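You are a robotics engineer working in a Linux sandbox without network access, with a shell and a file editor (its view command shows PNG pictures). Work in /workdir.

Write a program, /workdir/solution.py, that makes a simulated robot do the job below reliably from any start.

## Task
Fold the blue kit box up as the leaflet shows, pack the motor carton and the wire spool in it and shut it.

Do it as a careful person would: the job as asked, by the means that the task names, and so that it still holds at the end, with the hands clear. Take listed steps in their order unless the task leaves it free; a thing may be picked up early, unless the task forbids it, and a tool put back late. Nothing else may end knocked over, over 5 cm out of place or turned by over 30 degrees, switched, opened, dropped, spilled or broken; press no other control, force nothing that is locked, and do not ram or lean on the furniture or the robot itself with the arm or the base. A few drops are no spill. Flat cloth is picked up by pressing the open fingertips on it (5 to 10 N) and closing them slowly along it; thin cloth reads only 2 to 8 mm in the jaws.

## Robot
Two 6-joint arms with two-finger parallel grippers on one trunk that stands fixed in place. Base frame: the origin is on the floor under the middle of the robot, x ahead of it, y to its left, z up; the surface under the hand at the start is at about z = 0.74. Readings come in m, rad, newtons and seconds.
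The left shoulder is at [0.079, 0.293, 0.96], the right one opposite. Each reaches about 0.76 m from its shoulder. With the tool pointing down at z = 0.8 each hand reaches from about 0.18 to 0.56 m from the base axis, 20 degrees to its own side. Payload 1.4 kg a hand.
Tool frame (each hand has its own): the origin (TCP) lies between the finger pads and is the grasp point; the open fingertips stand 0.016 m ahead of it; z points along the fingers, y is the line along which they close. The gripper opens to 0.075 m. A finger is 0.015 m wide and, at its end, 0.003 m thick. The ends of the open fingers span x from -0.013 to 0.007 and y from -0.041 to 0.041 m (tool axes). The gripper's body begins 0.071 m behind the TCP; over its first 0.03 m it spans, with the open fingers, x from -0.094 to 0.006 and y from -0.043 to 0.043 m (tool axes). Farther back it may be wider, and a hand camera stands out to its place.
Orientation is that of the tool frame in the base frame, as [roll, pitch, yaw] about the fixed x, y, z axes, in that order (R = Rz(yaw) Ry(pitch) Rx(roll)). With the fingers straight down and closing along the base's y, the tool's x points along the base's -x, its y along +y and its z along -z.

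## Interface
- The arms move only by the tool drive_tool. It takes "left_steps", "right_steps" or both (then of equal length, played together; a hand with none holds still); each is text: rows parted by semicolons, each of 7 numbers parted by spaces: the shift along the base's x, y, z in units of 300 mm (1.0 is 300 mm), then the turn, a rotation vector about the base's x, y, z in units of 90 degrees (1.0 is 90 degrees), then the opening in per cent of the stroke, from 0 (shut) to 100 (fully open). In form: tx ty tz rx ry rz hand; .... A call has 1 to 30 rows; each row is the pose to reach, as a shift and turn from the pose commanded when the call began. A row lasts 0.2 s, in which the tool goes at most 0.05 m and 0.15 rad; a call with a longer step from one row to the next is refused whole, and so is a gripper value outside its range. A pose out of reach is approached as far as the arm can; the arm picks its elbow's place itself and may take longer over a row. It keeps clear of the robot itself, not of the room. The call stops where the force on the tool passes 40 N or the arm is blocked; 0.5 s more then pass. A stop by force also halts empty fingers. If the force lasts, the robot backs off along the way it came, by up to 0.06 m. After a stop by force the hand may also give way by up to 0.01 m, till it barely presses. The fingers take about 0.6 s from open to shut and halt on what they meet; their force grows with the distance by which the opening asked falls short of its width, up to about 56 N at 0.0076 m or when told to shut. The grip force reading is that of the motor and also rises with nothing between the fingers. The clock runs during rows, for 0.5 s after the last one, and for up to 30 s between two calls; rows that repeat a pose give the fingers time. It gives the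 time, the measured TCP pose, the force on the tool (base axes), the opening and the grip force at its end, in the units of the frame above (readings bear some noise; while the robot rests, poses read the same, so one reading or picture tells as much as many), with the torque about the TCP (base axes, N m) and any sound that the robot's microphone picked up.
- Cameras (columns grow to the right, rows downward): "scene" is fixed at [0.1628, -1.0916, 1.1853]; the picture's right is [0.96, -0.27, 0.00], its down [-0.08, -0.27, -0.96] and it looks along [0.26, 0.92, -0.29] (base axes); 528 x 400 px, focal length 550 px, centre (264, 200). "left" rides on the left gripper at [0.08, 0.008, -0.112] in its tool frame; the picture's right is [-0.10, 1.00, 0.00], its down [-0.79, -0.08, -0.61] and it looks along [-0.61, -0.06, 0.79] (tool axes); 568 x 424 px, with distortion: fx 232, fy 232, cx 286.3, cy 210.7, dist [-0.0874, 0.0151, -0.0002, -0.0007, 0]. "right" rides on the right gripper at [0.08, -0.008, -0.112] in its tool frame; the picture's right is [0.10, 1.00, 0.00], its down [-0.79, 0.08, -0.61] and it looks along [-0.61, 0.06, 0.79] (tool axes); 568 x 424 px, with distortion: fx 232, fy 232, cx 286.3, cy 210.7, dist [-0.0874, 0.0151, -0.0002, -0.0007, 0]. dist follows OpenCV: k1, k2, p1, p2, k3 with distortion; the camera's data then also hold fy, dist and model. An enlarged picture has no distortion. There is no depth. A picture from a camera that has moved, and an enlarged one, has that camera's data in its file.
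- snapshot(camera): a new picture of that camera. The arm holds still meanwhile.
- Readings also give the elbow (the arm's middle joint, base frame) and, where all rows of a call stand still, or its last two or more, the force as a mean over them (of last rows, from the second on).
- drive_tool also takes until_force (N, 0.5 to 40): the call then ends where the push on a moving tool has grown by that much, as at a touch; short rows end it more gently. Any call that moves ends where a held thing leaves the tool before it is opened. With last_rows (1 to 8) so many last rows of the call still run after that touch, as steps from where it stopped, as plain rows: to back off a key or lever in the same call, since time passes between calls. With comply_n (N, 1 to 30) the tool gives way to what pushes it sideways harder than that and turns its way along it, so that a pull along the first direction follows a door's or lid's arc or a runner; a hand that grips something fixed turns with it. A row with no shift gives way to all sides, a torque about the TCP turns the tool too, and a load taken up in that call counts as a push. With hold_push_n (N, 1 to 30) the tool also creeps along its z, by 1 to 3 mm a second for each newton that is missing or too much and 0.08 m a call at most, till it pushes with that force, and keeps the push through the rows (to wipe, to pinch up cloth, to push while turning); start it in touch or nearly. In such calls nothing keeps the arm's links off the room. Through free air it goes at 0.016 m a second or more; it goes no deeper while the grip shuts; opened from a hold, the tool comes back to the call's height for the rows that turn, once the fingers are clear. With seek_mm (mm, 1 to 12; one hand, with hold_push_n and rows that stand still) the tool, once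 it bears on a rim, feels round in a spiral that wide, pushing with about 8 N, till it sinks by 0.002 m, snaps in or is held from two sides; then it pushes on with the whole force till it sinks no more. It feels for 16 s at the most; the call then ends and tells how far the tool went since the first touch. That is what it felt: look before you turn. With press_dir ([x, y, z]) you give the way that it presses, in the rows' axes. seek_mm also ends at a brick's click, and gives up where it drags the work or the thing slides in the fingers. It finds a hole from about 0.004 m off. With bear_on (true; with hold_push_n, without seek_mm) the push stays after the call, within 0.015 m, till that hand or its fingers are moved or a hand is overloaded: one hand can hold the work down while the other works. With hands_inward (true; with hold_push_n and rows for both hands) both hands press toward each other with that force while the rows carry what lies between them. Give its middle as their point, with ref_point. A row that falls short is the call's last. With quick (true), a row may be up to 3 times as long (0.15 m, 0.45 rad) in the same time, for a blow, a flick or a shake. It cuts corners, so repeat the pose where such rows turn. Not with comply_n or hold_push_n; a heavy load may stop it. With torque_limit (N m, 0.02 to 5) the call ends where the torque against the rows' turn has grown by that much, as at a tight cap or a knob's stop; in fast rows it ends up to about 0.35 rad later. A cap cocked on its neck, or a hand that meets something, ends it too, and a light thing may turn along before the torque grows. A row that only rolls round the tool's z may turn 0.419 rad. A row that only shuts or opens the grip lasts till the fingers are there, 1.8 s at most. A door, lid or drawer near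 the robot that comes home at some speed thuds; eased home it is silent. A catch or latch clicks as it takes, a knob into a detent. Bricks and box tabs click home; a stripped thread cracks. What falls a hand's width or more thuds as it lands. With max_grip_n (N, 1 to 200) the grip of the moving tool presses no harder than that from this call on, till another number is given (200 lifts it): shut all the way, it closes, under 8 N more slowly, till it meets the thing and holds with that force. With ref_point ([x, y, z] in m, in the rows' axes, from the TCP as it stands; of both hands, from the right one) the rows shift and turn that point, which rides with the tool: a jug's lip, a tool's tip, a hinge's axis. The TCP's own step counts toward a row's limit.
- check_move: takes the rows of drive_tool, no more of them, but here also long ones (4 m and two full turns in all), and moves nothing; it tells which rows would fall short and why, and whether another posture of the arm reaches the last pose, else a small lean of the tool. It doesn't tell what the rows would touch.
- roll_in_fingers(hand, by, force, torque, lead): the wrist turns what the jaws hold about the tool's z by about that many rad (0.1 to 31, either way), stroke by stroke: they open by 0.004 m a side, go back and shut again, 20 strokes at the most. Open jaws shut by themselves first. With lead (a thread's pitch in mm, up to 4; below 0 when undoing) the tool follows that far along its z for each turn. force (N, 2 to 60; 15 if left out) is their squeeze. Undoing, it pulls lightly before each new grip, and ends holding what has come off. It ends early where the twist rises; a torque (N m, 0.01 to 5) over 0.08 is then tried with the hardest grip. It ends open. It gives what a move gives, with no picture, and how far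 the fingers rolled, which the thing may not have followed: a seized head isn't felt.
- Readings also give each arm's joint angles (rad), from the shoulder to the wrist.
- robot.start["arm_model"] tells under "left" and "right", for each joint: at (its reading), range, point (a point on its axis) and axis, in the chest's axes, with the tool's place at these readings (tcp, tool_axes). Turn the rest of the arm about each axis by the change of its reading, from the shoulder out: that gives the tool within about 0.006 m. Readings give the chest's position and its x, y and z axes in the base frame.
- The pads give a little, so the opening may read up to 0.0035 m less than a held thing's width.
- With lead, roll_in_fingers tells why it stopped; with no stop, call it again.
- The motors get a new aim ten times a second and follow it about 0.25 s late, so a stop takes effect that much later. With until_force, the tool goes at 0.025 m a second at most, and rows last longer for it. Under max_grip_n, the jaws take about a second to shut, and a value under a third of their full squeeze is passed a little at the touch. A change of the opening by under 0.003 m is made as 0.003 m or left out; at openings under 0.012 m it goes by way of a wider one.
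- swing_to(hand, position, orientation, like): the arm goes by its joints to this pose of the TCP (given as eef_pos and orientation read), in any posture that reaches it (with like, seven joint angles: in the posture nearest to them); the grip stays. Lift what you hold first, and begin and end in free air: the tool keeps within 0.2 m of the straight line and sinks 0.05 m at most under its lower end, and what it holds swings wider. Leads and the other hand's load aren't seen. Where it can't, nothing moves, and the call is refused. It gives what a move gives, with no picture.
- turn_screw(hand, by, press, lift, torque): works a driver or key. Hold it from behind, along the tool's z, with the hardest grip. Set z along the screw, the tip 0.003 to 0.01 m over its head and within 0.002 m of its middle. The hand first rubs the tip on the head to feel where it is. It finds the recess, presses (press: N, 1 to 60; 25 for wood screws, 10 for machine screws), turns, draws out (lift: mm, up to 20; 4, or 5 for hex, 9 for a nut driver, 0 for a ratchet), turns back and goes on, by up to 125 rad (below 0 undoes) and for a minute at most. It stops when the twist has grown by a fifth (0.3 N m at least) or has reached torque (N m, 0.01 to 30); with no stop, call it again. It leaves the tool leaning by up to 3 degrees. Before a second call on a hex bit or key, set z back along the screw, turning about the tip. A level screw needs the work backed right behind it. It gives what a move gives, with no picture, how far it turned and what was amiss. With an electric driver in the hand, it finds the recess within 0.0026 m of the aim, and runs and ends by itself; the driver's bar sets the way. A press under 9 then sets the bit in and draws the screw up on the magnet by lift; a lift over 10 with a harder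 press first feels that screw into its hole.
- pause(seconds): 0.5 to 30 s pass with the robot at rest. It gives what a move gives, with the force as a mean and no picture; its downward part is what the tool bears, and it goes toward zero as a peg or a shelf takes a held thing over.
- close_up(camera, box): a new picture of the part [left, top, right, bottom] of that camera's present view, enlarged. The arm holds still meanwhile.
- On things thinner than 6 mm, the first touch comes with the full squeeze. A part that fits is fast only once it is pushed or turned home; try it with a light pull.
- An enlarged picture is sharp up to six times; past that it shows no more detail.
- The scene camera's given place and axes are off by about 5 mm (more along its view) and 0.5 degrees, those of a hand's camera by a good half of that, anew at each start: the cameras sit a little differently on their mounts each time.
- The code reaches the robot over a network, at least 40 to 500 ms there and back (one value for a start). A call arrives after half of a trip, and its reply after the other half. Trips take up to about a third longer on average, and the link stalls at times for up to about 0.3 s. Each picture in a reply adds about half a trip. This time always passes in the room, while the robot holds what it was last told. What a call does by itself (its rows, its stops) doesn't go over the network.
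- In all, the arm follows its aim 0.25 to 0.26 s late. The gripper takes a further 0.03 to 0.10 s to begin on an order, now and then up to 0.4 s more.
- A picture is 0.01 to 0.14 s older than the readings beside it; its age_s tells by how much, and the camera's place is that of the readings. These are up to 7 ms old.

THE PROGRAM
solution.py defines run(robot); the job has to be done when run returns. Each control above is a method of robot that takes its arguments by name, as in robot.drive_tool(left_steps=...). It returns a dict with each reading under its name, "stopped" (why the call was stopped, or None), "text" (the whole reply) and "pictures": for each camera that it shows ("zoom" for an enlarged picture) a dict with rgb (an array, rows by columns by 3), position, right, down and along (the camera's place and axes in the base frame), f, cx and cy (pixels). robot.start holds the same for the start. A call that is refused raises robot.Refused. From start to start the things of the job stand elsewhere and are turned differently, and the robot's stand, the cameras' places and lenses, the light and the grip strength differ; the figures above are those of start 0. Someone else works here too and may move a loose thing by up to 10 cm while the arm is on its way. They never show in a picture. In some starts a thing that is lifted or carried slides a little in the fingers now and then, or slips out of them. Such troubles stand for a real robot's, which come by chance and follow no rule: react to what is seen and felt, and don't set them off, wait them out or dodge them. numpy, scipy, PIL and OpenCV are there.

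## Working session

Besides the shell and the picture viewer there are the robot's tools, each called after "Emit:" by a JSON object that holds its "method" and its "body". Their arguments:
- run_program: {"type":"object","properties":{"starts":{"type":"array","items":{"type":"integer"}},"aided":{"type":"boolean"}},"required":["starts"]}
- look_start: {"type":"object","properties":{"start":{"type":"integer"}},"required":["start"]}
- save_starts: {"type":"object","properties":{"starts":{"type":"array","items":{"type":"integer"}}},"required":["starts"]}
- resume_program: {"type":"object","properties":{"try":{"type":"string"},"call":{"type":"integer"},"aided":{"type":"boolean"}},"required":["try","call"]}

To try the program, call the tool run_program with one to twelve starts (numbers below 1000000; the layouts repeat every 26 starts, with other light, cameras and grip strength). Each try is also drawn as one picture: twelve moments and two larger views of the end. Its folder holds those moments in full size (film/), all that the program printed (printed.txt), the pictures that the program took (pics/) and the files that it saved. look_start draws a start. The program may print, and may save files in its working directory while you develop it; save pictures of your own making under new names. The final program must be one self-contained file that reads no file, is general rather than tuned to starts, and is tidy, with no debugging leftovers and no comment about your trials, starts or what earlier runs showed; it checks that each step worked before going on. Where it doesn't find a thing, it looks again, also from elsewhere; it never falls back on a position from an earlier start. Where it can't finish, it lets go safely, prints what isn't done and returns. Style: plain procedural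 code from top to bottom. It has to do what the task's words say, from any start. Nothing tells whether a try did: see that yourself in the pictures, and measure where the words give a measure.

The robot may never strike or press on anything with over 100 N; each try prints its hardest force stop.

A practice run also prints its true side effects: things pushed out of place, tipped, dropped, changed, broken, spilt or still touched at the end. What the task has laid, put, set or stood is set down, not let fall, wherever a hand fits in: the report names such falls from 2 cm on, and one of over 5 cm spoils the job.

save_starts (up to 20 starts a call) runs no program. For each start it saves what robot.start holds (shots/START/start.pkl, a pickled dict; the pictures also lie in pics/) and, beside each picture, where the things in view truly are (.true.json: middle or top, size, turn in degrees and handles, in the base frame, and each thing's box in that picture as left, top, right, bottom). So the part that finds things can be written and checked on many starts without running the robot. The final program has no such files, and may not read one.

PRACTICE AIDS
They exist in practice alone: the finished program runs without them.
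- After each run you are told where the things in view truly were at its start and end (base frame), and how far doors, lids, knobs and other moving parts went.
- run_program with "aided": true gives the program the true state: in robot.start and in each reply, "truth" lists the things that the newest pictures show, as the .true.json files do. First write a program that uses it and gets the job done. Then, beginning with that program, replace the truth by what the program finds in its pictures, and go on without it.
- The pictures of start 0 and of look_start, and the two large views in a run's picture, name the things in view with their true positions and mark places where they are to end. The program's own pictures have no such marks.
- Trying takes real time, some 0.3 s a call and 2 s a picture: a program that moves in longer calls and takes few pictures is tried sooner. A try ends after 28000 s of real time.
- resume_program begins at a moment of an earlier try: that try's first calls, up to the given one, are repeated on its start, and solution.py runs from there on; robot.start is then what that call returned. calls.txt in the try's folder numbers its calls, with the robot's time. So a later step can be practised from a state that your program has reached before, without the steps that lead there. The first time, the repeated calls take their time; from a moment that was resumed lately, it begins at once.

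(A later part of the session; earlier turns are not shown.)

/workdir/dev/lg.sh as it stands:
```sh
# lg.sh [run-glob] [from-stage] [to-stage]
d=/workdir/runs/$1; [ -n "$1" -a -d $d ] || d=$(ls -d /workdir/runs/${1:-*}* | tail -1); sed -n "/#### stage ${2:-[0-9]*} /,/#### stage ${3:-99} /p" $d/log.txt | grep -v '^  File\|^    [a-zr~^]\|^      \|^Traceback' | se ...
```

Emit:
{"method": "run_program", "body": {"starts": [4,6,7,9,10,12,17,20], "aided": true}}

```text
start 4: the program ran to its end; ended at 1116 s after 579 calls; force stops 0; side effects: none; picture: runs/087_start4/film.png
truly, at the start (base frame, m): blue kit box middle [0.439, -0.001, 0.741], turned -75.0 degrees; motor carton middle [0.482, 0.248, 0.754], turned 3.0 degrees; blue kit box inside top [0.441, 0.0, 0.743], turned -75.0 degrees; wire spool middle [0.476, -0.208, 0.753], turned -82.0 degrees; blue kit box right front ear middle [0.371, -0.131, 0.741], turned to -0.0 degrees (shut 90.0, open 0.0); blue kit box right side middle [0.468, -0.105, 0.741], turned to 0.0 degrees (shut 90.0, open 0.0); blue kit box wall top middle [0.321, -0.033, 0.741], turned to -0.0 degrees (shut 90.0, open 0.0); blue kit box inner wall middle [0.297, -0.04, 0.741], turned to 0.0 degrees (shut 90.0, open 0.0); blue kit box front wall middle [0.345, -0.027, 0.741], turned to -0.0 degrees (shut 90.0, open 0.0); blue kit box right back ear middle [0.562, -0.079, 0.741], turned to 0.0 degrees (shut 90.0, open 0.0); blue kit box left front ear middle [0.314, 0.077, 0.741], turned to -0.0 degrees (shut 90.0, open 0.0); blue kit box back wall middle [0.534, 0.025, 0.741], turned to -0.0 degrees (shut 90.0, open 0.0); blue kit box left side middle [0.411, 0.103, 0.741], turned to 0.0 degrees (shut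 90.0, open 0.0); blue kit box right lid wing middle [0.652, -0.045, 0.741], turned to 0.0 degrees (shut 90.0, open 0.0); blue kit box left back ear middle [0.505, 0.129, 0.741], turned to 0.0 degrees (shut 90.0, open 0.0); blue kit box lid middle [0.624, 0.049, 0.741], turned to 0.0 degrees (shut 90.0, open 0.0)
truly, at the end (base frame, m): blue kit box middle [0.457, -0.119, 0.741], turned 14.0 degrees; motor carton middle [0.428, -0.114, 0.757], turned 15.0 degrees; blue kit box inside top [0.457, -0.117, 0.743], turned 14.0 degrees; wire spool middle [0.494, -0.113, 0.756], turned -82.0 degrees; blue kit box left lid wing middle [0.345, -0.026, 0.848], turned to 76.5 degrees (shut 90.0, open 0.0); blue kit box left side middle [0.373, -0.14, 0.763], turned to 88.8 degrees (shut 90.0, open 0.0); blue kit box left back ear middle [0.379, -0.065, 0.763], turned to 94.8 degrees (shut 90.0, open 0.0); blue kit box lid flap middle [0.422, 0.02, 0.918], turned to 70.3 degrees (shut 90.0, open 0.0); blue kit box lid middle [0.425, 0.008, 0.84], turned to 22.1 degrees (shut 90.0, open 0.0); blue kit box wall top middle [0.475, -0.19, 0.785], turned to 87.2 degrees (shut 90.0, open 0.0); blue kit box inner wall middle [0.474, -0.187, 0.764], turned to 91.8 degrees (shut 90.0, open 0.0); blue kit box back wall middle [0.435, -0.03, 0.757], turned to 47.1 degrees (shut 90.0, open 0.0); blue kit box front wall middle [0.476, -0.194, 0.763], turned to 89.3 degrees (shut 90.0, open 0.0); blue kit box right lid wing middle [0.509, 0.015, 0.848], turned to 84.5 degrees (shut 90.0, open 0.0); blue kit box right back ear middle [0.499, -0.031, 0.763], turned to 85.9 degrees (shut 90.0, open 0.0); blue kit box right side middle [0.541, -0.098, 0.763], turned to 89.4 degrees (shut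 90.0, open 0.0)
truly, parts that move: blue kit box right front ear turns from 90 (shut) to 0 (open) degrees: -0 at the start, -16.2 to 156.9 on the way, 89.5 at the end; blue kit box right side turns from 90 (shut) to 0 (open) degrees: 0 at the start, -0.1 to 141.9 on the way, 89.4 at the end; blue kit box wall top turns from 90 (shut) to 0 (open) degrees: -0 at the start, -0 to 94.6 on the way, 87.2 at the end; blue kit box inner wall turns from 90 (shut) to 0 (open) degrees: 0 at the start, 0 to 124 on the way, 91.8 at the end; blue kit box front wall turns from 90 (shut) to 0 (open) degrees: -0 at the start, -0 to 91.8 on the way, 89.3 at the end; blue kit box right back ear turns from 90 (shut) to 0 (open) degrees: 0 at the start, -16.1 to 143.6 on the way, 85.9 at the end; blue kit box left front ear turns from 90 (shut) to 0 (open) degrees: -0 at the start, -18 to 157.3 on the way, 89.5 at the end; blue kit box back wall turns from 90 (shut) to 0 (open) degrees: -0 at the start, -1.3 to 90.9 on the way, 47.1 at the end
stage 23 Unfinished('the box is not to be seen')
FAILED stage 23 shut the lid call 579
end 23 calls 579 retries ['23 x2']

start 6: the program ran to its end; ended at 1249 s after 707 calls; force stops 0; side effects: none; picture: runs/087_start6/film.png
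truly, at the start (base frame, m): blue kit box middle [0.428, 0.018, 0.741], turned -131.0 degrees; motor carton middle [0.409, 0.288, 0.754], turned -87.0 degrees; blue kit box inside top [0.43, 0.017, 0.743], turned -131.0 degrees; wire spool middle [0.449, -0.225, 0.753], turned -73.0 degrees; blue kit box inner wall middle [0.317, 0.114, 0.741], turned to 0.0 degrees (shut 90.0, open 0.0); blue kit box wall top middle [0.335, 0.098, 0.741], turned to -0.0 degrees (shut 90.0, open 0.0); blue kit box front wall middle [0.354, 0.082, 0.741], turned to -0.0 degrees (shut 90.0, open 0.0); blue kit box left front ear middle [0.423, 0.165, 0.741], turned to -0.0 degrees (shut 90.0, open 0.0); blue kit box right front ear middle [0.282, 0.002, 0.741], turned to -0.0 degrees (shut 90.0, open 0.0); blue kit box left side middle [0.499, 0.1, 0.741], turned to 0.0 degrees (shut 90.0, open 0.0); blue kit box right side middle [0.358, -0.064, 0.741], turned to 0.0 degrees (shut 90.0, open 0.0); blue kit box back wall middle [0.503, -0.046, 0.741], turned to -0.0 degrees (shut 90.0, open 0.0); blue kit box left back ear middle [0.573, 0.036, 0.741], turned to 0.0 degrees (shut 90.0, open 0.0); blue kit box right back ear middle [0.432, -0.128, 0.741], turned to 0.0 degrees (shut 90.0, open 0.0); blue kit box right lid wing middle [0.511, -0.183, 0.741], turned to 0.0 degrees (shut 90.0, open 0.0); blue kit box lid middle [0.573, -0.107, 0.741], turned to 0.0 degrees (shut 90.0, open 0.0)
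truly, at the end (base frame, m): blue kit box middle [0.419, -0.073, 0.741], turned 10.0 degrees; motor carton middle [0.381, -0.072, 0.757], turned 10.0 degrees; blue kit box inside top [0.418, -0.071, 0.743], turned 10.0 degrees; wire spool middle [0.453, -0.07, 0.756], turned -73.0 degrees; blue kit box lid flap middle [0.432, -0.151, 0.787], turned to 42.3 degrees (shut 90.0, open 0.0); blue kit box wall top middle [0.431, -0.146, 0.785], turned to 83.8 degrees (shut 90.0, open 0.0); blue kit box front wall middle [0.432, -0.149, 0.763], turned to 89.4 degrees (shut 90.0, open 0.0); blue kit box inner wall middle [0.431, -0.142, 0.764], turned to 95.2 degrees (shut 90.0, open 0.0); blue kit box left lid wing middle [0.337, -0.086, 0.775], turned to 87.7 degrees (shut 90.0, open 0.0); blue kit box left side middle [0.334, -0.088, 0.763], turned to 90.3 degrees (shut 90.0, open 0.0); blue kit box lid middle [0.418, -0.068, 0.791], turned to 85.3 degrees (shut 90.0, open 0.0); blue kit box left back ear middle [0.345, -0.012, 0.763], turned to 90.1 degrees (shut 90.0, open 0.0); blue kit box right lid wing middle [0.5, -0.058, 0.775], turned to 87.7 degrees (shut 90.0, open 0.0); blue kit box right side middle [0.504, -0.058, 0.763], turned to 90.4 degrees (shut 90.0, open 0.0); blue kit box back wall middle [0.406, 0.003, 0.763], turned to 89.5 degrees (shut 90.0, open 0.0); blue kit box right back ear middle [0.467, 0.01, 0.763], turned to 89.5 degrees (shut 90.0, open 0.0)
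truly, parts that move: blue kit box inner wall turns from 90 (shut) to 0 (open) degrees: 0 at the start, 0 to 127.4 on the way, 95.2 at the end; blue kit box wall top turns from 90 (shut) to 0 (open) degrees: -0 at the start, -0 to 94.7 on the way, 83.8 at the end; blue kit box front wall turns from 90 (shut) to 0 (open) degrees: -0 at the start, -0 to 91.1 on the way, 89.4 at the end; blue kit box left front ear turns from 90 (shut) to 0 (open) degrees: -0 at the start, -26.7 to 156.6 on the way, 89.6 at the end; blue kit box right front ear turns from 90 (shut) to 0 (open) degrees: -0 at the start, -27 to 158.7 on the way, 89.6 at the end; blue kit box left side turns from 90 (shut) to 0 (open) degrees: 0 at the start, -0.1 to 145.8 on the way, 90.3 at the end; blue kit box right side turns from 90 (shut) to 0 (open) degrees: 0 at the start, -0.1 to 145.9 on the way, 90.4 at the end; blue kit box back wall turns from 90 (shut) to 0 (open) degrees: -0 at the start, -1.6 to 90.6 on the way, 89.5 at the end
end 24 calls 707 retries ['23 x3']

start 7: the program ran to its end; ended at 1133 s after 704 calls; force stops 0; side effects: none; picture: runs/087_start7/film.png
truly, at the start (base frame, m): blue kit box middle [0.44, 0.012, 0.741], turned -129.0 degrees; motor carton middle [0.393, 0.336, 0.754], turned -130.0 degrees; blue kit box inside top [0.441, 0.011, 0.743], turned -129.0 degrees; wire spool middle [0.396, -0.21, 0.753], turned -113.0 degrees; blue kit box right side middle [0.371, -0.072, 0.741], turned to 0.0 degrees (shut 90.0, open 0.0); blue kit box right front ear middle [0.294, -0.008, 0.741], turned to -0.0 degrees (shut 90.0, open 0.0); blue kit box right back ear middle [0.447, -0.133, 0.741], turned to 0.0 degrees (shut 90.0, open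 0.0); blue kit box front wall middle [0.364, 0.074, 0.741], turned to -0.0 degrees (shut 90.0, open 0.0); blue kit box back wall middle [0.516, -0.05, 0.741], turned to -0.0 degrees (shut 90.0, open 0.0); blue kit box right lid wing middle [0.528, -0.187, 0.741], turned to 0.0 degrees (shut 90.0, open 0.0); blue kit box wall top middle [0.344, 0.09, 0.741], turned to -0.0 degrees (shut 90.0, open 0.0); blue kit box inner wall middle [0.326, 0.106, 0.741], turned to 0.0 degrees (shut 90.0, open 0.0); blue kit box lid middle [0.588, -0.109, 0.741], turned to 0.0 degrees (shut 90.0, open 0.0); blue kit box left side middle [0.508, 0.096, 0.741], turned to 0.0 degrees (shut 90.0, open 0.0); blue kit box left front ear middle [0.431, 0.159, 0.741], turned to -0.0 degrees (shut 90.0, open 0.0); blue kit box left back ear middle [0.584, 0.034, 0.741], turned to 0.0 degrees (shut 90.0, open 0.0)
truly, at the end (base frame, m): blue kit box middle [0.457, -0.107, 0.741], turned 14.0 degrees; motor carton middle [0.417, -0.108, 0.757], turned -166.0 degrees; blue kit box inside top [0.457, -0.106, 0.743], turned 14.0 degrees; wire spool middle [0.494, -0.097, 0.756], turned -117.0 degrees; blue kit box left lid wing middle [0.345, -0.018, 0.849], turned to 73.9 degrees (shut 90.0, open 0.0); blue kit box left side middle [0.373, -0.129, 0.763], turned to 88.6 degrees (shut 90.0, open 0.0); blue kit box left back ear middle [0.379, -0.054, 0.763], turned to 95.5 degrees (shut 90.0, open 0.0); blue kit box lid flap middle [0.423, 0.027, 0.919], turned to 71.1 degrees (shut 90.0, open 0.0); blue kit box lid middle [0.425, 0.017, 0.841], turned to 23.0 degrees (shut 90.0, open 0.0); blue kit box wall top middle [0.475, -0.179, 0.785], turned to 84.6 degrees (shut 90.0, open 0.0);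 blue kit box inner wall middle [0.474, -0.175, 0.764], turned to 94.4 degrees (shut 90.0, open 0.0); blue kit box front wall middle [0.476, -0.182, 0.763], turned to 89.3 degrees (shut 90.0, open 0.0); blue kit box back wall middle [0.434, -0.019, 0.758], turned to 48.0 degrees (shut 90.0, open 0.0); blue kit box right lid wing middle [0.509, 0.024, 0.849], turned to 85.9 degrees (shut 90.0, open 0.0); blue kit box right back ear middle [0.499, -0.02, 0.763], turned to 87.7 degrees (shut 90.0, open 0.0); blue kit box right side middle [0.541, -0.086, 0.763], turned to 89.3 degrees (shut 90.0, open 0.0)
truly, parts that move: blue kit box right side turns from 90 (shut) to 0 (open) degrees: 0 at the start, -0.1 to 141.3 on the way, 89.3 at the end; blue kit box right front ear turns from 90 (shut) to 0 (open) degrees: -0 at the start, -14.4 to 157.9 on the way, 89.5 at the end; blue kit box right back ear turns from 90 (shut) to 0 (open) degrees: 0 at the start, -14.4 to 151 on the way, 87.7 at the end; blue kit box front wall turns from 90 (shut) to 0 (open) degrees: -0 at the start, -0 to 90.8 on the way, 89.3 at the end; blue kit box back wall turns from 90 (shut) to 0 (open) degrees: -0 at the start, -1.2 to 90.8 on the way, 48 at the end; blue kit box right lid wing turns from 90 (shut) to 0 (open) degrees: 0 at the start, 0 to 148.3 on the way, 85.9 at the end; blue kit box wall top turns from 90 (shut) to 0 (open) degrees: -0 at the start, -0 to 94.7 on the way, 84.6 at the end; blue kit box inner wall turns from 90 (shut) to 0 (open) degrees: 0 at the start, 0 to 124.3 on the way, 94.4 at the end
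stage 23 Unfinished('the box is not to be seen')
FAILED stage 23 shut the lid call 704
end 23 calls 704 retries ['23 x3']

start 9: the program ran to its end; ended at 1179 s after 697 calls; force stops 0; side effects: none; picture: runs/087_start9/film.png
truly, at the start (base frame, m): blue kit box middle [0.446, 0.015, 0.741], turned -114.0 degrees; motor carton middle [0.407, 0.324, 0.754], turned 102.0 degrees; blue kit box inside top [0.447, 0.014, 0.743], turned -114.0 degrees; wire spool middle [0.463, -0.21, 0.753], turned -115.0 degrees; blue kit box left front ear middle [0.399, 0.154, 0.741], turned to -0.0 degrees (shut 90.0, open 0.0); blue kit box inner wall middle [0.311, 0.076, 0.741], turned to 0.0 degrees (shut 90.0, open 0.0); blue kit box wall top middle [0.333, 0.066, 0.741], turned to -0.0 degrees (shut 90.0, open 0.0); blue kit box front wall middle [0.356, 0.055, 0.741], turned to -0.0 degrees (shut 90.0, open 0.0); blue kit box right front ear middle [0.31, -0.042, 0.741], turned to -0.0 degrees (shut 90.0, open 0.0); blue kit box left side middle [0.49, 0.113, 0.741], turned to 0.0 degrees (shut 90.0, open 0.0); blue kit box right side middle [0.401, -0.084, 0.741], turned to 0.0 degrees (shut 90.0, open 0.0); blue kit box left back ear middle [0.579, 0.072, 0.741], turned to 0.0 degrees (shut 90.0, open 0.0); blue kit box back wall middle [0.535, -0.026, 0.741], turned to -0.0 degrees (shut 90.0, open 0.0); blue kit box right back ear middle [0.49, -0.124, 0.741], turned to 0.0 degrees (shut 90.0, open 0.0); blue kit box left lid wing middle [0.663, 0.024, 0.741], turned to 0.0 degrees (shut 90.0, open 0.0); blue kit box lid middle [0.62, -0.065, 0.741], turned to 0.0 degrees (shut 90.0, open 0.0)
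truly, at the end (base frame, m): blue kit box middle [0.446, -0.128, 0.741], turned 15.0 degrees; motor carton middle [0.411, -0.121, 0.757], turned -165.0 degrees; blue kit box inside top [0.445, -0.127, 0.743], turned 15.0 degrees; wire spool middle [0.48, -0.12, 0.756], turned -118.0 degrees; blue kit box left side middle [0.361, -0.15, 0.763], turned to 88.5 degrees (shut 90.0, open 0.0); blue kit box wall top middle [0.464, -0.199, 0.785], turned to 83.2 degrees (shut 90.0, open 0.0); blue kit box front wall middle [0.465, -0.203, 0.763], turned to 89.4 degrees (shut 90.0, open 0.0); blue kit box inner wall middle [0.463, -0.196, 0.764], turned to 95.8 degrees (shut 90.0, open 0.0); blue kit box left lid wing middle [0.333, -0.039, 0.849], turned to 73.0 degrees (shut 90.0, open 0.0); blue kit box left back ear middle [0.367, -0.075, 0.763], turned to 94.9 degrees (shut 90.0, open 0.0); blue kit box lid flap middle [0.411, 0.006, 0.919], turned to 70.5 degrees (shut 90.0, open 0.0); blue kit box lid middle [0.413, -0.003, 0.841], turned to 23.0 degrees (shut 90.0, open 0.0); blue kit box back wall middle [0.423, -0.04, 0.758], turned to 47.8 degrees (shut 90.0, open 0.0); blue kit box right side middle [0.53, -0.106, 0.763], turned to 89.4 degrees (shut 90.0, open 0.0); blue kit box right lid wing middle [0.497, 0.004, 0.849], turned to 85.5 degrees (shut 90.0, open 0.0); blue kit box right back ear middle [0.487, -0.04, 0.763], turned to 86.8 degrees (shut 90.0, open 0.0)
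truly, parts that move: blue kit box left front ear turns from 90 (shut) to 0 (open) degrees: -0 at the start, -17.7 to 156.5 on the way, 89.9 at the end; blue kit box inner wall turns from 90 (shut) to 0 (open) degrees: 0 at the start, 0 to 127 on the way, 95.8 at the end; blue kit box wall top turns from 90 (shut) to 0 (open) degrees: -0 at the start, -0 to 94.3 on the way, 83.2 at the end; blue kit box front wall turns from 90 (shut) to 0 (open) degrees: -0 at the start, -0 to 91.3 on the way, 89.4 at the end; blue kit box right front ear turns from 90 (shut) to 0 (open) degrees: -0 at the start, -27.9 to 157.8 on the way, 89.5 at the end; blue kit box left side turns from 90 (shut) to 0 (open) degrees: 0 at the start, -0.1 to 142.5 on the way, 88.5 at the end; blue kit box right side turns from 90 (shut) to 0 (open) degrees: 0 at the start, -0.1 to 146.6 on the way, 89.4 at the end; blue kit box left back ear turns from 90 (shut) to 0 (open) degrees: 0 at the start, -17.7 to 164.2 on the way, 94.9 at the end
FAILED stage 23 shut the lid call 697
end 23 calls 697 retries ['23 x3']

start 10: the program ran to its end; ended at 1304 s after 646 calls; force stops 0; side effects: none; picture: runs/087_start10/film.png
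truly, at the start (base frame, m): blue kit box middle [0.42, -0.142, 0.741], turned -94.0 degrees; motor carton middle [0.47, 0.102, 0.754], turned -177.0 degrees; blue kit box inside top [0.422, -0.142, 0.743], turned -94.0 degrees; wire spool middle [0.467, -0.365, 0.753], turned -71.0 degrees; blue kit box right front ear middle [0.313, -0.243, 0.741], turned to -0.0 degrees (shut 90.0, open 0.0); blue kit box right side middle [0.413, -0.25, 0.741], turned to 0.0 degrees (shut 90.0, open 0.0); blue kit box front wall middle [0.322, -0.136, 0.741], turned to -0.0 degrees (shut 90.0, open 0.0); blue kit box wall top middle [0.297, -0.134, 0.741], turned to -0.0 degrees (shut 90.0, open 0.0); blue kit box inner wall middle [0.273, -0.132, 0.741], turned to 0.0 degrees (shut 90.0, open 0.0); blue kit box right back ear middle [0.51, -0.257, 0.741], turned to 0.0 degrees (shut 90.0, open 0.0); blue kit box left front ear middle [0.328, -0.028, 0.741], turned to -0.0 degrees (shut 90.0, open 0.0); blue kit box back wall middle [0.518, -0.149, 0.741], turned to -0.0 degrees (shut 90.0, open 0.0); blue kit box left side middle [0.428, -0.034, 0.741], turned to 0.0 degrees (shut 90.0, open 0.0); blue kit box left back ear middle [0.525, -0.041, 0.741], turned to 0.0 degrees (shut 90.0, open 0.0); blue kit box right lid wing middle [0.607, -0.254, 0.741], turned to 0.0 degrees (shut 90.0, open 0.0); blue kit box lid middle [0.611, -0.155, 0.741], turned to 0.0 degrees (shut 90.0, open 0.0)
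truly, at the end (base frame, m): blue kit box middle [0.459, -0.113, 0.741], turned 18.0 degrees; motor carton middle [0.428, -0.11, 0.757], turned -163.0 degrees; blue kit box inside top [0.459, -0.112, 0.743], turned 18.0 degrees; wire spool middle [0.496, -0.102, 0.756], turned -44.0 degrees; blue kit box left lid wing middle [0.343, -0.029, 0.849], turned to 80.0 degrees (shut 90.0, open 0.0); blue kit box left side middle [0.377, -0.139, 0.763], turned to 90.8 degrees (shut 90.0, open 0.0); blue kit box lid flap middle [0.417, 0.021, 0.919], turned to 70.9 degrees (shut 90.0, open 0.0); blue kit box left back ear middle [0.379, -0.065, 0.763], turned to 96.6 degrees (shut 90.0, open 0.0); blue kit box lid middle [0.42, 0.011, 0.841], turned to 22.4 degrees (shut 90.0, open 0.0); blue kit box wall top middle [0.482, -0.183, 0.785], turned to 86.7 degrees (shut 90.0, open 0.0); blue kit box back wall middle [0.432, -0.026, 0.758], turned to 47.7 degrees (shut 90.0, open 0.0); blue kit box inner wall middle [0.481, -0.18, 0.764], turned to 92.3 degrees (shut 90.0, open 0.0); blue kit box front wall middle [0.483, -0.186, 0.763], turned to 89.3 degrees (shut 90.0, open 0.0); blue kit box right lid wing middle [0.504, 0.022, 0.849], turned to 84.8 degrees (shut 90.0, open 0.0); blue kit box right back ear middle [0.496, -0.024, 0.763], turned to 87.7 degrees (shut 90.0, open 0.0); blue kit box right side middle [0.542, -0.087, 0.763], turned to 89.4 degrees (shut 90.0, open 0.0)
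truly, parts that move: blue kit box right front ear turns from 90 (shut) to 0 (open) degrees: -0 at the start, -18.5 to 157.7 on the way, 89.5 at the end; blue kit box right side turns from 90 (shut) to 0 (open) degrees: 0 at the start, -0.1 to 142.8 on the way, 89.4 at the end; blue kit box front wall turns from 90 (shut) to 0 (open) degrees: -0 at the start, -0.3 to 90.7 on the way, 89.3 at the end; blue kit box wall top turns from 90 (shut) to 0 (open) degrees: -0 at the start, -0 to 94.9 on the way, 86.7 at the end; blue kit box inner wall turns from 90 (shut) to 0 (open) degrees: 0 at the start, 0 to 126.3 on the way, 92.3 at the end; blue kit box right back ear turns from 90 (shut) to 0 (open) degrees: 0 at the start, -18.4 to 149.9 on the way, 87.7 at the end; blue kit box left front ear turns from 90 (shut) to 0 (open) degrees: -0 at the start, -69.3 to 158.7 on the way, 89.6 at the end; blue kit box back wall turns from 90 (shut) to 0 (open) degrees: -0 at the start, -1.7 to 90.9 on the way, 47.7 at the end
stage 23 Unfinished('the box is not to be seen')
FAILED stage 23 shut the lid call 646
end 23 calls 646 retries ['11 x2', '23 x2']

start 12: the program ran to its end; ended at 1206 s after 739 calls; force stops 0; side effects: none; picture: runs/087_start12/film.png
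truly, at the start (base frame, m): blue kit box middle [0.394, 0.087, 0.741], turned -88.0 degrees; motor carton middle [0.342, 0.335, 0.754], turned 145.0 degrees; blue kit box inside top [0.395, 0.087, 0.743], turned -88.0 degrees; wire spool middle [0.338, -0.214, 0.753], turned -71.0 degrees; blue kit box left side middle [0.39, 0.195, 0.741], turned to 0.0 degrees (shut 90.0, open 0.0); blue kit box right front ear middle [0.297, -0.025, 0.741], turned to -0.0 degrees (shut 90.0, open 0.0); blue kit box left front ear middle [0.29, 0.191, 0.741], turned to -0.0 degrees (shut 90.0, open 0.0); blue kit box left back ear middle [0.488, 0.198, 0.741], turned to 0.0 degrees (shut 90.0, open 0.0); blue kit box wall top middle [0.271, 0.082, 0.741], turned to -0.0 degrees (shut 90.0, open 0.0); blue kit box inner wall middle [0.246, 0.082, 0.741], turned to 0.0 degrees (shut 90.0, open 0.0); blue kit box right side middle [0.397, -0.022, 0.741], turned to 0.0 degrees (shut 90.0, open 0.0); blue kit box front wall middle [0.295, 0.083, 0.741], turned to -0.0 degrees (shut 90.0, open 0.0); blue kit box left lid wing middle [0.584, 0.191, 0.741], turned to 0.0 degrees (shut 90.0, open 0.0); blue kit box back wall middle [0.492, 0.09, 0.741], turned to -0.0 degrees (shut 90.0, open 0.0); blue kit box right back ear middle [0.495, -0.018, 0.741], turned to 0.0 degrees (shut 90.0, open 0.0); duster middle [0.592, 0.5, 0.76], its own corners [[0.641, 0.528, 0.746], [0.685, 0.455, 0.741], [0.593, 0.526, 0.78], [0.54, 0.577, 0.741]], 20% lying open
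truly, at the end (base frame, m): blue kit box middle [0.452, -0.13, 0.741], turned 15.0 degrees; motor carton middle [0.421, -0.125, 0.757], turned -164.0 degrees; blue kit box inside top [0.451, -0.128, 0.743], turned 15.0 degrees; wire spool middle [0.487, -0.121, 0.756], turned -72.0 degrees; blue kit box left lid wing middle [0.339, -0.041, 0.849], turned to 74.2 degrees (shut 90.0, open 0.0); blue kit box left side middle [0.368, -0.152, 0.763], turned to 88.7 degrees (shut 90.0, open 0.0); blue kit box lid flap middle [0.417, 0.004, 0.919], turned to 70.5 degrees (shut 90.0, open 0.0); blue kit box left back ear middle [0.373, -0.077, 0.763], turned to 94.8 degrees (shut 90.0, open 0.0); blue kit box lid middle [0.419, -0.006, 0.841], turned to 23.0 degrees (shut 90.0, open 0.0); blue kit box wall top middle [0.47, -0.201, 0.785], turned to 85.0 degrees (shut 90.0, open 0.0); blue kit box back wall middle [0.429, -0.042, 0.758], turned to 48.0 degrees (shut 90.0, open 0.0); blue kit box inner wall middle [0.47, -0.198, 0.764], turned to 94.0 degrees (shut 90.0, open 0.0); blue kit box front wall middle [0.471, -0.204, 0.763], turned to 89.3 degrees (shut 90.0, open 0.0); blue kit box right lid wing middle [0.503, 0.002, 0.849], turned to 85.3 degrees (shut 90.0, open 0.0); blue kit box right back ear middle [0.493, -0.043, 0.763], turned to 89.9 degrees (shut 90.0, open 0.0); blue kit box right side middle [0.536, -0.108, 0.763], turned to 89.5 degrees (shut 90.0, open 0.0)
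truly, parts that move: blue kit box left side turns from 90 (shut) to 0 (open) degrees: 0 at the start, -0.1 to 143.3 on the way, 88.7 at the end; blue kit box right front ear turns from 90 (shut) to 0 (open) degrees: -0 at the start, -24.4 to 157 on the way, 89.5 at the end; blue kit box left front ear turns from 90 (shut) to 0 (open) degrees: -0 at the start, -19.8 to 158.6 on the way, 89.9 at the end; blue kit box left back ear turns from 90 (shut) to 0 (open) degrees: 0 at the start, -19.8 to 163.4 on the way, 94.8 at the end; blue kit box wall top turns from 90 (shut) to 0 (open) degrees: -0 at the start, -0 to 94.7 on the way, 85 at the end; blue kit box inner wall turns from 90 (shut) to 0 (open) degrees: 0 at the start, 0 to 126.2 on the way, 94 at the end; blue kit box right side turns from 90 (shut) to 0 (open) degrees: 0 at the start, -0.3 to 145 on the way, 89.5 at the end; blue kit box front wall turns from 90 (shut) to 0 (open) degrees: -0 at the start, -0 to 90.9 on the way, 89.3 at the end
stage 23 Unfinished('the box is not to be seen')
FAILED stage 23 shut the lid call 739
end 23 calls 739 retries ['5 x2', '8 x2', '23 x3']

start 17: the program ran to its end; ended at 1270 s after 623 calls; force stops 1, the hardest at 40 N; side effects: none; picture: runs/087_start17/film.png
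truly, at the start (base frame, m): blue kit box middle [0.487, 0.084, 0.741], turned -56.0 degrees; motor carton middle [0.502, 0.322, 0.754], turned 161.0 degrees; blue kit box inside top [0.489, 0.085, 0.743], turned -56.0 degrees; wire spool middle [0.477, -0.214, 0.753], turned -116.0 degrees; blue kit box left side middle [0.427, 0.174, 0.741], turned to 0.0 degrees (shut 90.0, open 0.0)
truly, at the end (base frame, m): blue kit box middle [0.453, -0.112, 0.741], turned 16.0 degrees; motor carton middle [0.421, -0.112, 0.757], turned -164.0 degrees; blue kit box inside top [0.453, -0.11, 0.743], turned 16.0 degrees; wire spool middle [0.487, -0.104, 0.756], turned -110.0 degrees; blue kit box left lid wing middle [0.339, -0.024, 0.849], turned to 74.8 degrees (shut 90.0, open 0.0); blue kit box left side middle [0.369, -0.135, 0.763], turned to 88.7 degrees (shut 90.0, open 0.0); blue kit box lid flap middle [0.416, 0.022, 0.919], turned to 70.9 degrees (shut 90.0, open 0.0); blue kit box left back ear middle [0.374, -0.061, 0.763], turned to 96.4 degrees (shut 90.0, open 0.0); blue kit box lid middle [0.419, 0.013, 0.841], turned to 22.7 degrees (shut 90.0, open 0.0); blue kit box wall top middle [0.473, -0.183, 0.785], turned to 85.5 degrees (shut 90.0, open 0.0); blue kit box inner wall middle [0.472, -0.179, 0.764], turned to 93.5 degrees (shut 90.0, open 0.0); blue kit box back wall middle [0.429, -0.024, 0.758], turned to 48.0 degrees (shut 90.0, open 0.0); blue kit box front wall middle [0.474, -0.186, 0.763], turned to 89.3 degrees (shut 90.0, open 0.0); blue kit box right lid wing middle [0.502, 0.021, 0.849], turned to 86.8 degrees (shut 90.0, open 0.0); blue kit box right back ear middle [0.494, -0.024, 0.763], turned to 89.2 degrees (shut 90.0, open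 0.0); blue kit box right side middle [0.537, -0.088, 0.763], turned to 89.4 degrees (shut 90.0, open 0.0)
truly, parts that move: blue kit box left side turns from 90 (shut) to 0 (open) degrees: 0 at the start, -0.1 to 148.4 on the way, 88.7 at the end; blue kit box left front ear turns from 90 (shut) to 0 (open) degrees: -0 at the start, -34.8 to 158 on the way, 89.9 at the end; blue kit box left back ear turns from 90 (shut) to 0 (open) degrees: 0 at the start, -34.8 to 164.8 on the way, 96.4 at the end; blue kit box left lid wing turns from 90 (shut) to 0 (open) degrees: 0 at the start, 0 to 149.1 on the way, 74.8 at the end; blue kit box front wall turns from 90 (shut) to 0 (open) degrees: -0 at the start, -0 to 90.9 on the way, 89.3 at the end; blue kit box back wall turns from 90 (shut) to 0 (open) degrees: -0 at the start, -1.7 to 91 on the way, 48 at the end; blue kit box wall top turns from 90 (shut) to 0 (open) degrees: -0 at the start, -0.1 to 94.3 on the way, 85.5 at the end; blue kit box inner wall turns from 90 (shut) to 0 (open) degrees: 0 at the start, 0 to 126.4 on the way, 93.5 at the end
stage 23 Unfinished('the box is not to be seen')
FAILED stage 23 shut the lid call 623
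end 23 calls 623 retries ['23 x2']

start 20: the program ran to its end; ended at 1287 s after 727 calls; force stops 0; side effects: none; picture: runs/087_start20/film.png
truly, at the start (base frame, m): blue kit box middle [0.454, -0.061, 0.741], turned -107.0 degrees; motor carton middle [0.532, 0.224, 0.754], turned 119.0 degrees; blue kit box inside top [0.456, -0.061, 0.743], turned -107.0 degrees; wire spool middle [0.53, -0.323, 0.753], turned -78.0 degrees; blue kit box left front ear middle [0.389, 0.071, 0.741], turned to -0.0 degrees (shut 90.0, open 0.0)
truly, at the end (base frame, m): blue kit box middle [0.43, -0.046, 0.741], turned 13.0 degrees; motor carton middle [0.394, -0.044, 0.757], turned -167.0 degrees; blue kit box inside top [0.43, -0.045, 0.743], turned 13.0 degrees; wire spool middle [0.464, -0.043, 0.756], turned -59.0 degrees; blue kit box lid flap middle [0.44, -0.091, 0.87], turned to 41.7 degrees (shut 90.0, open 0.0); blue kit box wall top middle [0.446, -0.118, 0.785], turned to 85.8 degrees (shut 90.0, open 0.0); blue kit box front wall middle [0.447, -0.121, 0.763], turned to 89.3 degrees (shut 90.0, open 0.0); blue kit box inner wall middle [0.445, -0.114, 0.764], turned to 93.3 degrees (shut 90.0, open 0.0); blue kit box left lid wing middle [0.346, -0.049, 0.816], turned to 87.8 degrees (shut 90.0, open 0.0); blue kit box left side middle [0.346, -0.065, 0.763], turned to 90.2 degrees (shut 90.0, open 0.0); blue kit box lid middle [0.424, -0.019, 0.827], turned to 63.0 degrees (shut 90.0, open 0.0); blue kit box back wall middle [0.412, 0.032, 0.763], turned to 79.5 degrees (shut 90.0, open 0.0); blue kit box left back ear middle [0.353, 0.012, 0.763], turned to 89.6 degrees (shut 90.0, open 0.0); blue kit box right back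 ear middle [0.475, 0.039, 0.763], turned to 88.7 degrees (shut 90.0, open 0.0); blue kit box right lid wing middle [0.507, -0.013, 0.816], turned to 86.7 degrees (shut 90.0, open 0.0); blue kit box right side middle [0.515, -0.027, 0.763], turned to 89.3 degrees (shut 90.0, open 0.0)
truly, parts that move: blue kit box left front ear turns from 90 (shut) to 0 (open) degrees: -0 at the start, -17.5 to 157.4 on the way, 89.6 at the end; blue kit box left side turns from 90 (shut) to 0 (open) degrees: 0 at the start, -0.1 to 142.4 on the way, 90.2 at the end; blue kit box inner wall turns from 90 (shut) to 0 (open) degrees: -0 at the start, -0 to 124.1 on the way, 93.3 at the end; blue kit box wall top turns from 90 (shut) to 0 (open) degrees: -0 at the start, -0 to 94.1 on the way, 85.8 at the end; blue kit box front wall turns from 90 (shut) to 0 (open) degrees: -0 at the start, -0 to 92 on the way, 89.3 at the end; blue kit box left back ear turns from 90 (shut) to 0 (open) degrees: 0 at the start, -17.4 to 163.7 on the way, 89.6 at the end; blue kit box right side turns from 90 (shut) to 0 (open) degrees: 0 at the start, -0.1 to 143.1 on the way, 89.3 at the end; blue kit box right front ear turns from 90 (shut) to 0 (open) degrees: -0 at the start, -19.3 to 157.3 on the way, 89.5 at the end
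FAILED stage 23 shut the lid call 727
end 23 calls 727 retries ['23 x3']
```

```bash
cd /workdir; sh dev/lg.sh 087_start4 23 99 | cut -c1-125 | sed -n 12,52p; echo; sh dev/lg.sh 087_start20 23 99 | cut -c1-125 | sed -n 16,50p
```

```text
 533 r -72 11 13 > -72 11 13 F1,-1,-0 g9  
 534 r jaws 40 > 39.8  top=87
 535 r -71 11 97 > -71 12 95 F-0,-0,-1 g40  
 536 r travel -68 83 106 > -68 81 105  
LOOK 537 r 274/0.78 ok [431.7 -52.7 103.3] err [1.8 1. 0.3] top 84/87 in 95/92 bk 14/13 cpu1.3
 538 r travel -100 10 86 > -99 11 90 box(-1,2,-0,t0) 
 539 r -93 10 14 > -96 6 19 F-1,-3,0 g0 box(-1,2,-0,t0) 
 540 r -85 10 6 > -85 8 10 F-0,2,1 g0 box(-1,2,-0,t0) 
 541 r -85 10 6 > -85 9 7 b0,2,-3 F0,1,0 g0 box(-1,2,-0,t0) 
 542 l travel 342 10 151 > 342 10 153 box(-1,2,-0,t0) 
 543 l 247 10 21 > 248 10 21 F0,-2,-2 g0 box(-1,2,-0,t0) 
 544 l 79 10 132 > 84 11 132 F4,5,-1 g0 box(-6,1,-0,t0) bk=80 lid=11 
 545 l -4 10 84 > 13 8 101 F7,4,6 g0 box(-13,-3,-2,t0) bk=91 lid=43 
 546 r -120 10 100 > -121 9 103 F1,1,-0 g0 box(-21,-4,-1,t0) beR=92 wL=84 
 547 l 5 10 81 > 7 7 101 F3,1,6 g0 box(-21,-4,-1,t0) 
 548 l 5 10 81 > 5 8 99 b-0,0,-17 F1,-4,11 g0 box(-21,-4,-1,t0) wL=81 
 549 l 5 10 81 > 4 8 97 b-0,0,-30 F3,-1,16 g0 box(-21,-4,-1,t0) beR=96 beL=98 wL=77 
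 550 l 5 10 81 > 4 8 97 b0,0,-30 F5,-0,14 g0 box(-21,-4,-1,t0) 
 551 l 4 8 160 > 6 9 157 F3,2,-2 g0 box(-60,-3,1,t0) bk=74 sL=89 lid=29 
 552 l travel 376 18 150 > 376 18 149 box(-60,-3,1,t0) beR=86 bk=47 beL=95 lid=22 
 553 r travel -67 84 106 > -67 83 105 box(-60,-3,1,t0) 
LOOK 554 r 65/0.25? 30/0.12? FAILED [433.9 -61.6 103.3] err [-17. 58. -0.7] top 84/87 in 95/92 bk 90/47 lid 92/22 wL 84/76 fl
 555 r travel -117 95 104 > -115 96 102 box(-60,-3,1,t0) 
LOOK 556 r 62/0.21? 18/0.31? FAILED [433.9 -61.6 103.3] err [-17. 58. -0.7] top 84/87 in 95/92 bk 90/47 lid 92/22 wL 84/76 cp
 557 r travel -42 106 164 > -43 106 163 box(-60,-3,1,t0) 
LOOK 558 r 58/0.16? 12/0.06? FAILED [433.9 -61.6 103.3] err [-17. 58. -0.7] top 84/87 in 95/92 bk 90/47 wR 88/84 lid 92/22 wL
 559 r travel -67 84 106 > -66 87 107 box(-60,-3,1,t0) 
LOOK 560 r 64/0.20? 23/0.09? FAILED [433.9 -61.6 103.3] err [-17. 58. -0.7] top 84/87 in 95/92 bk 52/47 lid 46/22 wL 84/76 cp
 561 r travel -117 95 104 > -117 95 102 box(-60,-3,1,t0) 
LOOK 562 r 64/0.21? 24/0.18? FAILED [433.9 -61.6 103.3] err [-17. 58. -0.7] top 84/87 in 95/92 bk 52/47 lid 46/22 wL 84/76 cp
 563 r travel -42 106 164 > -43 106 161 box(-60,-3,1,t0) 
LOOK 564 r 58/0.13? 26/0.07? FAILED [433.9 -61.6 103.3] err [-17. 58. -0.7] top 84/87 in 95/92 bk 52/47 wR 88/84 lid 46/22 wL
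 565 r travel -208 156 150 > -205 155 149 box(-60,-3,1,t0) 
 566 l 377 19 159 > 377 20 156 F-1,-0,-1 g0 box(-60,-3,1,t0) 
 567 r -205 155 159 > -205 155 158 F-0,1,-2 g0 box(-60,-3,1,t0) 
#### again 23 call 567
 568 r travel -67 84 106 > -69 81 108 box(-60,-3,1,t0) 
LOOK 569 r 67/0.23? 14/0.05? FAILED [433.9 -61.6 103.3] err [-17. 58. -0.7] top 84/87 in 95/92 bk 52/47 lid 46/22 wL 84/76 cp
 570 r travel -117 95 104 > -114 95 102 box(-60,-3,1,t0) 
LOOK 571 r 62/0.20? 144/0.43? FAILED [433.9 -61.6 103.3] err [-17. 58. -0.7] top 84/87 in 95/92 bk 52/47 lid 46/22 wL 84/76 c
 572 r travel -42 106 164 > -43 105 161 box(-60,-3,1,t0) 

 595 r travel -100 10 86 > -100 8 88 box(-1,2,-0,t0) 
 596 r -93 10 14 > -95 8 16 F-0,-1,1 g0 box(-1,2,-0,t0) 
 597 r -85 10 6 > -86 8 8 F0,-0,1 g0 box(-1,2,-0,t0) 
 598 r -85 10 6 > -86 10 5 b1,2,-2 F-0,-0,0 g0 box(-1,2,-0,t0) 
 599 l travel 342 10 151 > 342 11 153 box(-1,2,-0,t0) 
 600 l 247 10 21 > 249 11 21 F1,-3,-2 g0 box(-1,2,-0,t0) 
 601 l 79 10 132 > 83 11 133 F3,2,0 g0 box(-6,1,-0,t0) bk=78 lid=10 
 602 l -4 10 84 > 3 9 89 F7,6,1 g0 box(-6,1,-0,t0) wR=87 bk=91 lid=57 wL=88 
 603 r -120 10 100 > -120 9 101 F2,2,0 g0 box(-2,2,-0,t0) beR=90 
 604 l 5 10 81 > 5 8 86 F5,3,-0 g0 box(-3,1,-0,t0) lid=60 
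 605 l 5 10 81 > 5 8 85 b-0,0,-4 F3,1,2 g0 box(-3,1,-0,t0) 
 606 l 5 10 81 > 4 8 83 b0,-0,-7 F-3,-4,1 g0 box(-3,1,-0,t0) lid=62 
 607 r -72 10 108 > -74 11 105 F-0,-4,-1 g0 box(-3,1,-0,t0) 
 608 r -69 10 98 > -71 10 96 F-0,0,0 g0 box(-3,1,-0,t0) 
 609 r -69 10 98 > -69 11 97 b2,-0,1 F-0,0,0 g0 box(-3,1,-0,t0) 
 610 r -64 10 92 > -67 10 95 b2,-0,1 F-3,-4,1 g0 box(-3,1,-0,t0) flap=78 
 611 r -64 10 92 > -65 10 93 b5,-0,-1 F-2,-0,1 g0 box(-3,1,-0,t0) flap=84 
 612 r -58 10 89 > -61 9 90 b5,-0,-1 F-4,-4,0 g0  lid=65 flap=91 
 613 l 3 10 77 > 4 8 78 b0,-0,-7 F2,-0,2 g0  bk=87 lid=70 
 613 r -61 10 80 > -61 9 82 b5,-0,-1 F0,2,2 g0  
 614 l 2 10 74 > 3 8 72 b0,-0,-9 F0,-1,0 g0 box(2,1,-0,t0) lid=76 flap=85 
 614 r -62 10 74 > -61 9 76 b5,-0,-2 F-1,0,1 g0 box(2,1,-0,t0) 
 615 l -0 10 68 > 2 9 68 b0,-0,-7 F1,-1,2 g0 box(4,0,-0,t0) beL=90 lid=80 flap=82 
 615 r -64 10 63 > -62 8 64 b5,1,-3 F-2,-1,1 g0 box(4,0,-0,t0) 
 616 l -1 10 63 > 2 9 67 b0,-0,-7 F3,1,2 g0 box(4,0,-0,t0) 
 616 r -65 10 58 > -64 9 58 b4,2,-4 F-2,0,2 g0 box(4,0,-0,t0) 
 617 l -1 10 63 > 2 9 67 b0,-0,-10 F2,-0,6 g0 box(4,0,-0,t0) 
 617 r -65 10 58 > -64 10 58 b3,2,-4 F-1,-0,2 g0 box(4,0,-0,t0) 
 618 l -2 10 63 > 2 9 67 b0,-0,-14 F3,0,5 g0 box(4,0,-0,t0) 
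 618 r -65 10 57 > -65 10 58 b3,2,-4 F-1,-0,1 g0 box(4,0,-0,t0) 
 619 l -2 10 63 > 2 9 66 b0,-0,-17 F5,1,9 g0 box(4,0,-0,t0) 
 619 r -65 10 57 > -65 9 58 b3,2,-4 F-2,-0,0 g0 box(4,0,-0,t0) 
 620 l -2 10 62 > 2 9 66 b0,-0,-21 F4,-1,8 g0 box(4,0,-0,t0) 
 620 r -65 10 57 > -65 9 58 b3,3,-4 F-6,-4,1 g0 box(4,0,-0,t0) 
 621 l -2 10 62 > 2 9 66 b0,-0,-25 F3,0,10 g0 box(4,0,-0,t0) 
```

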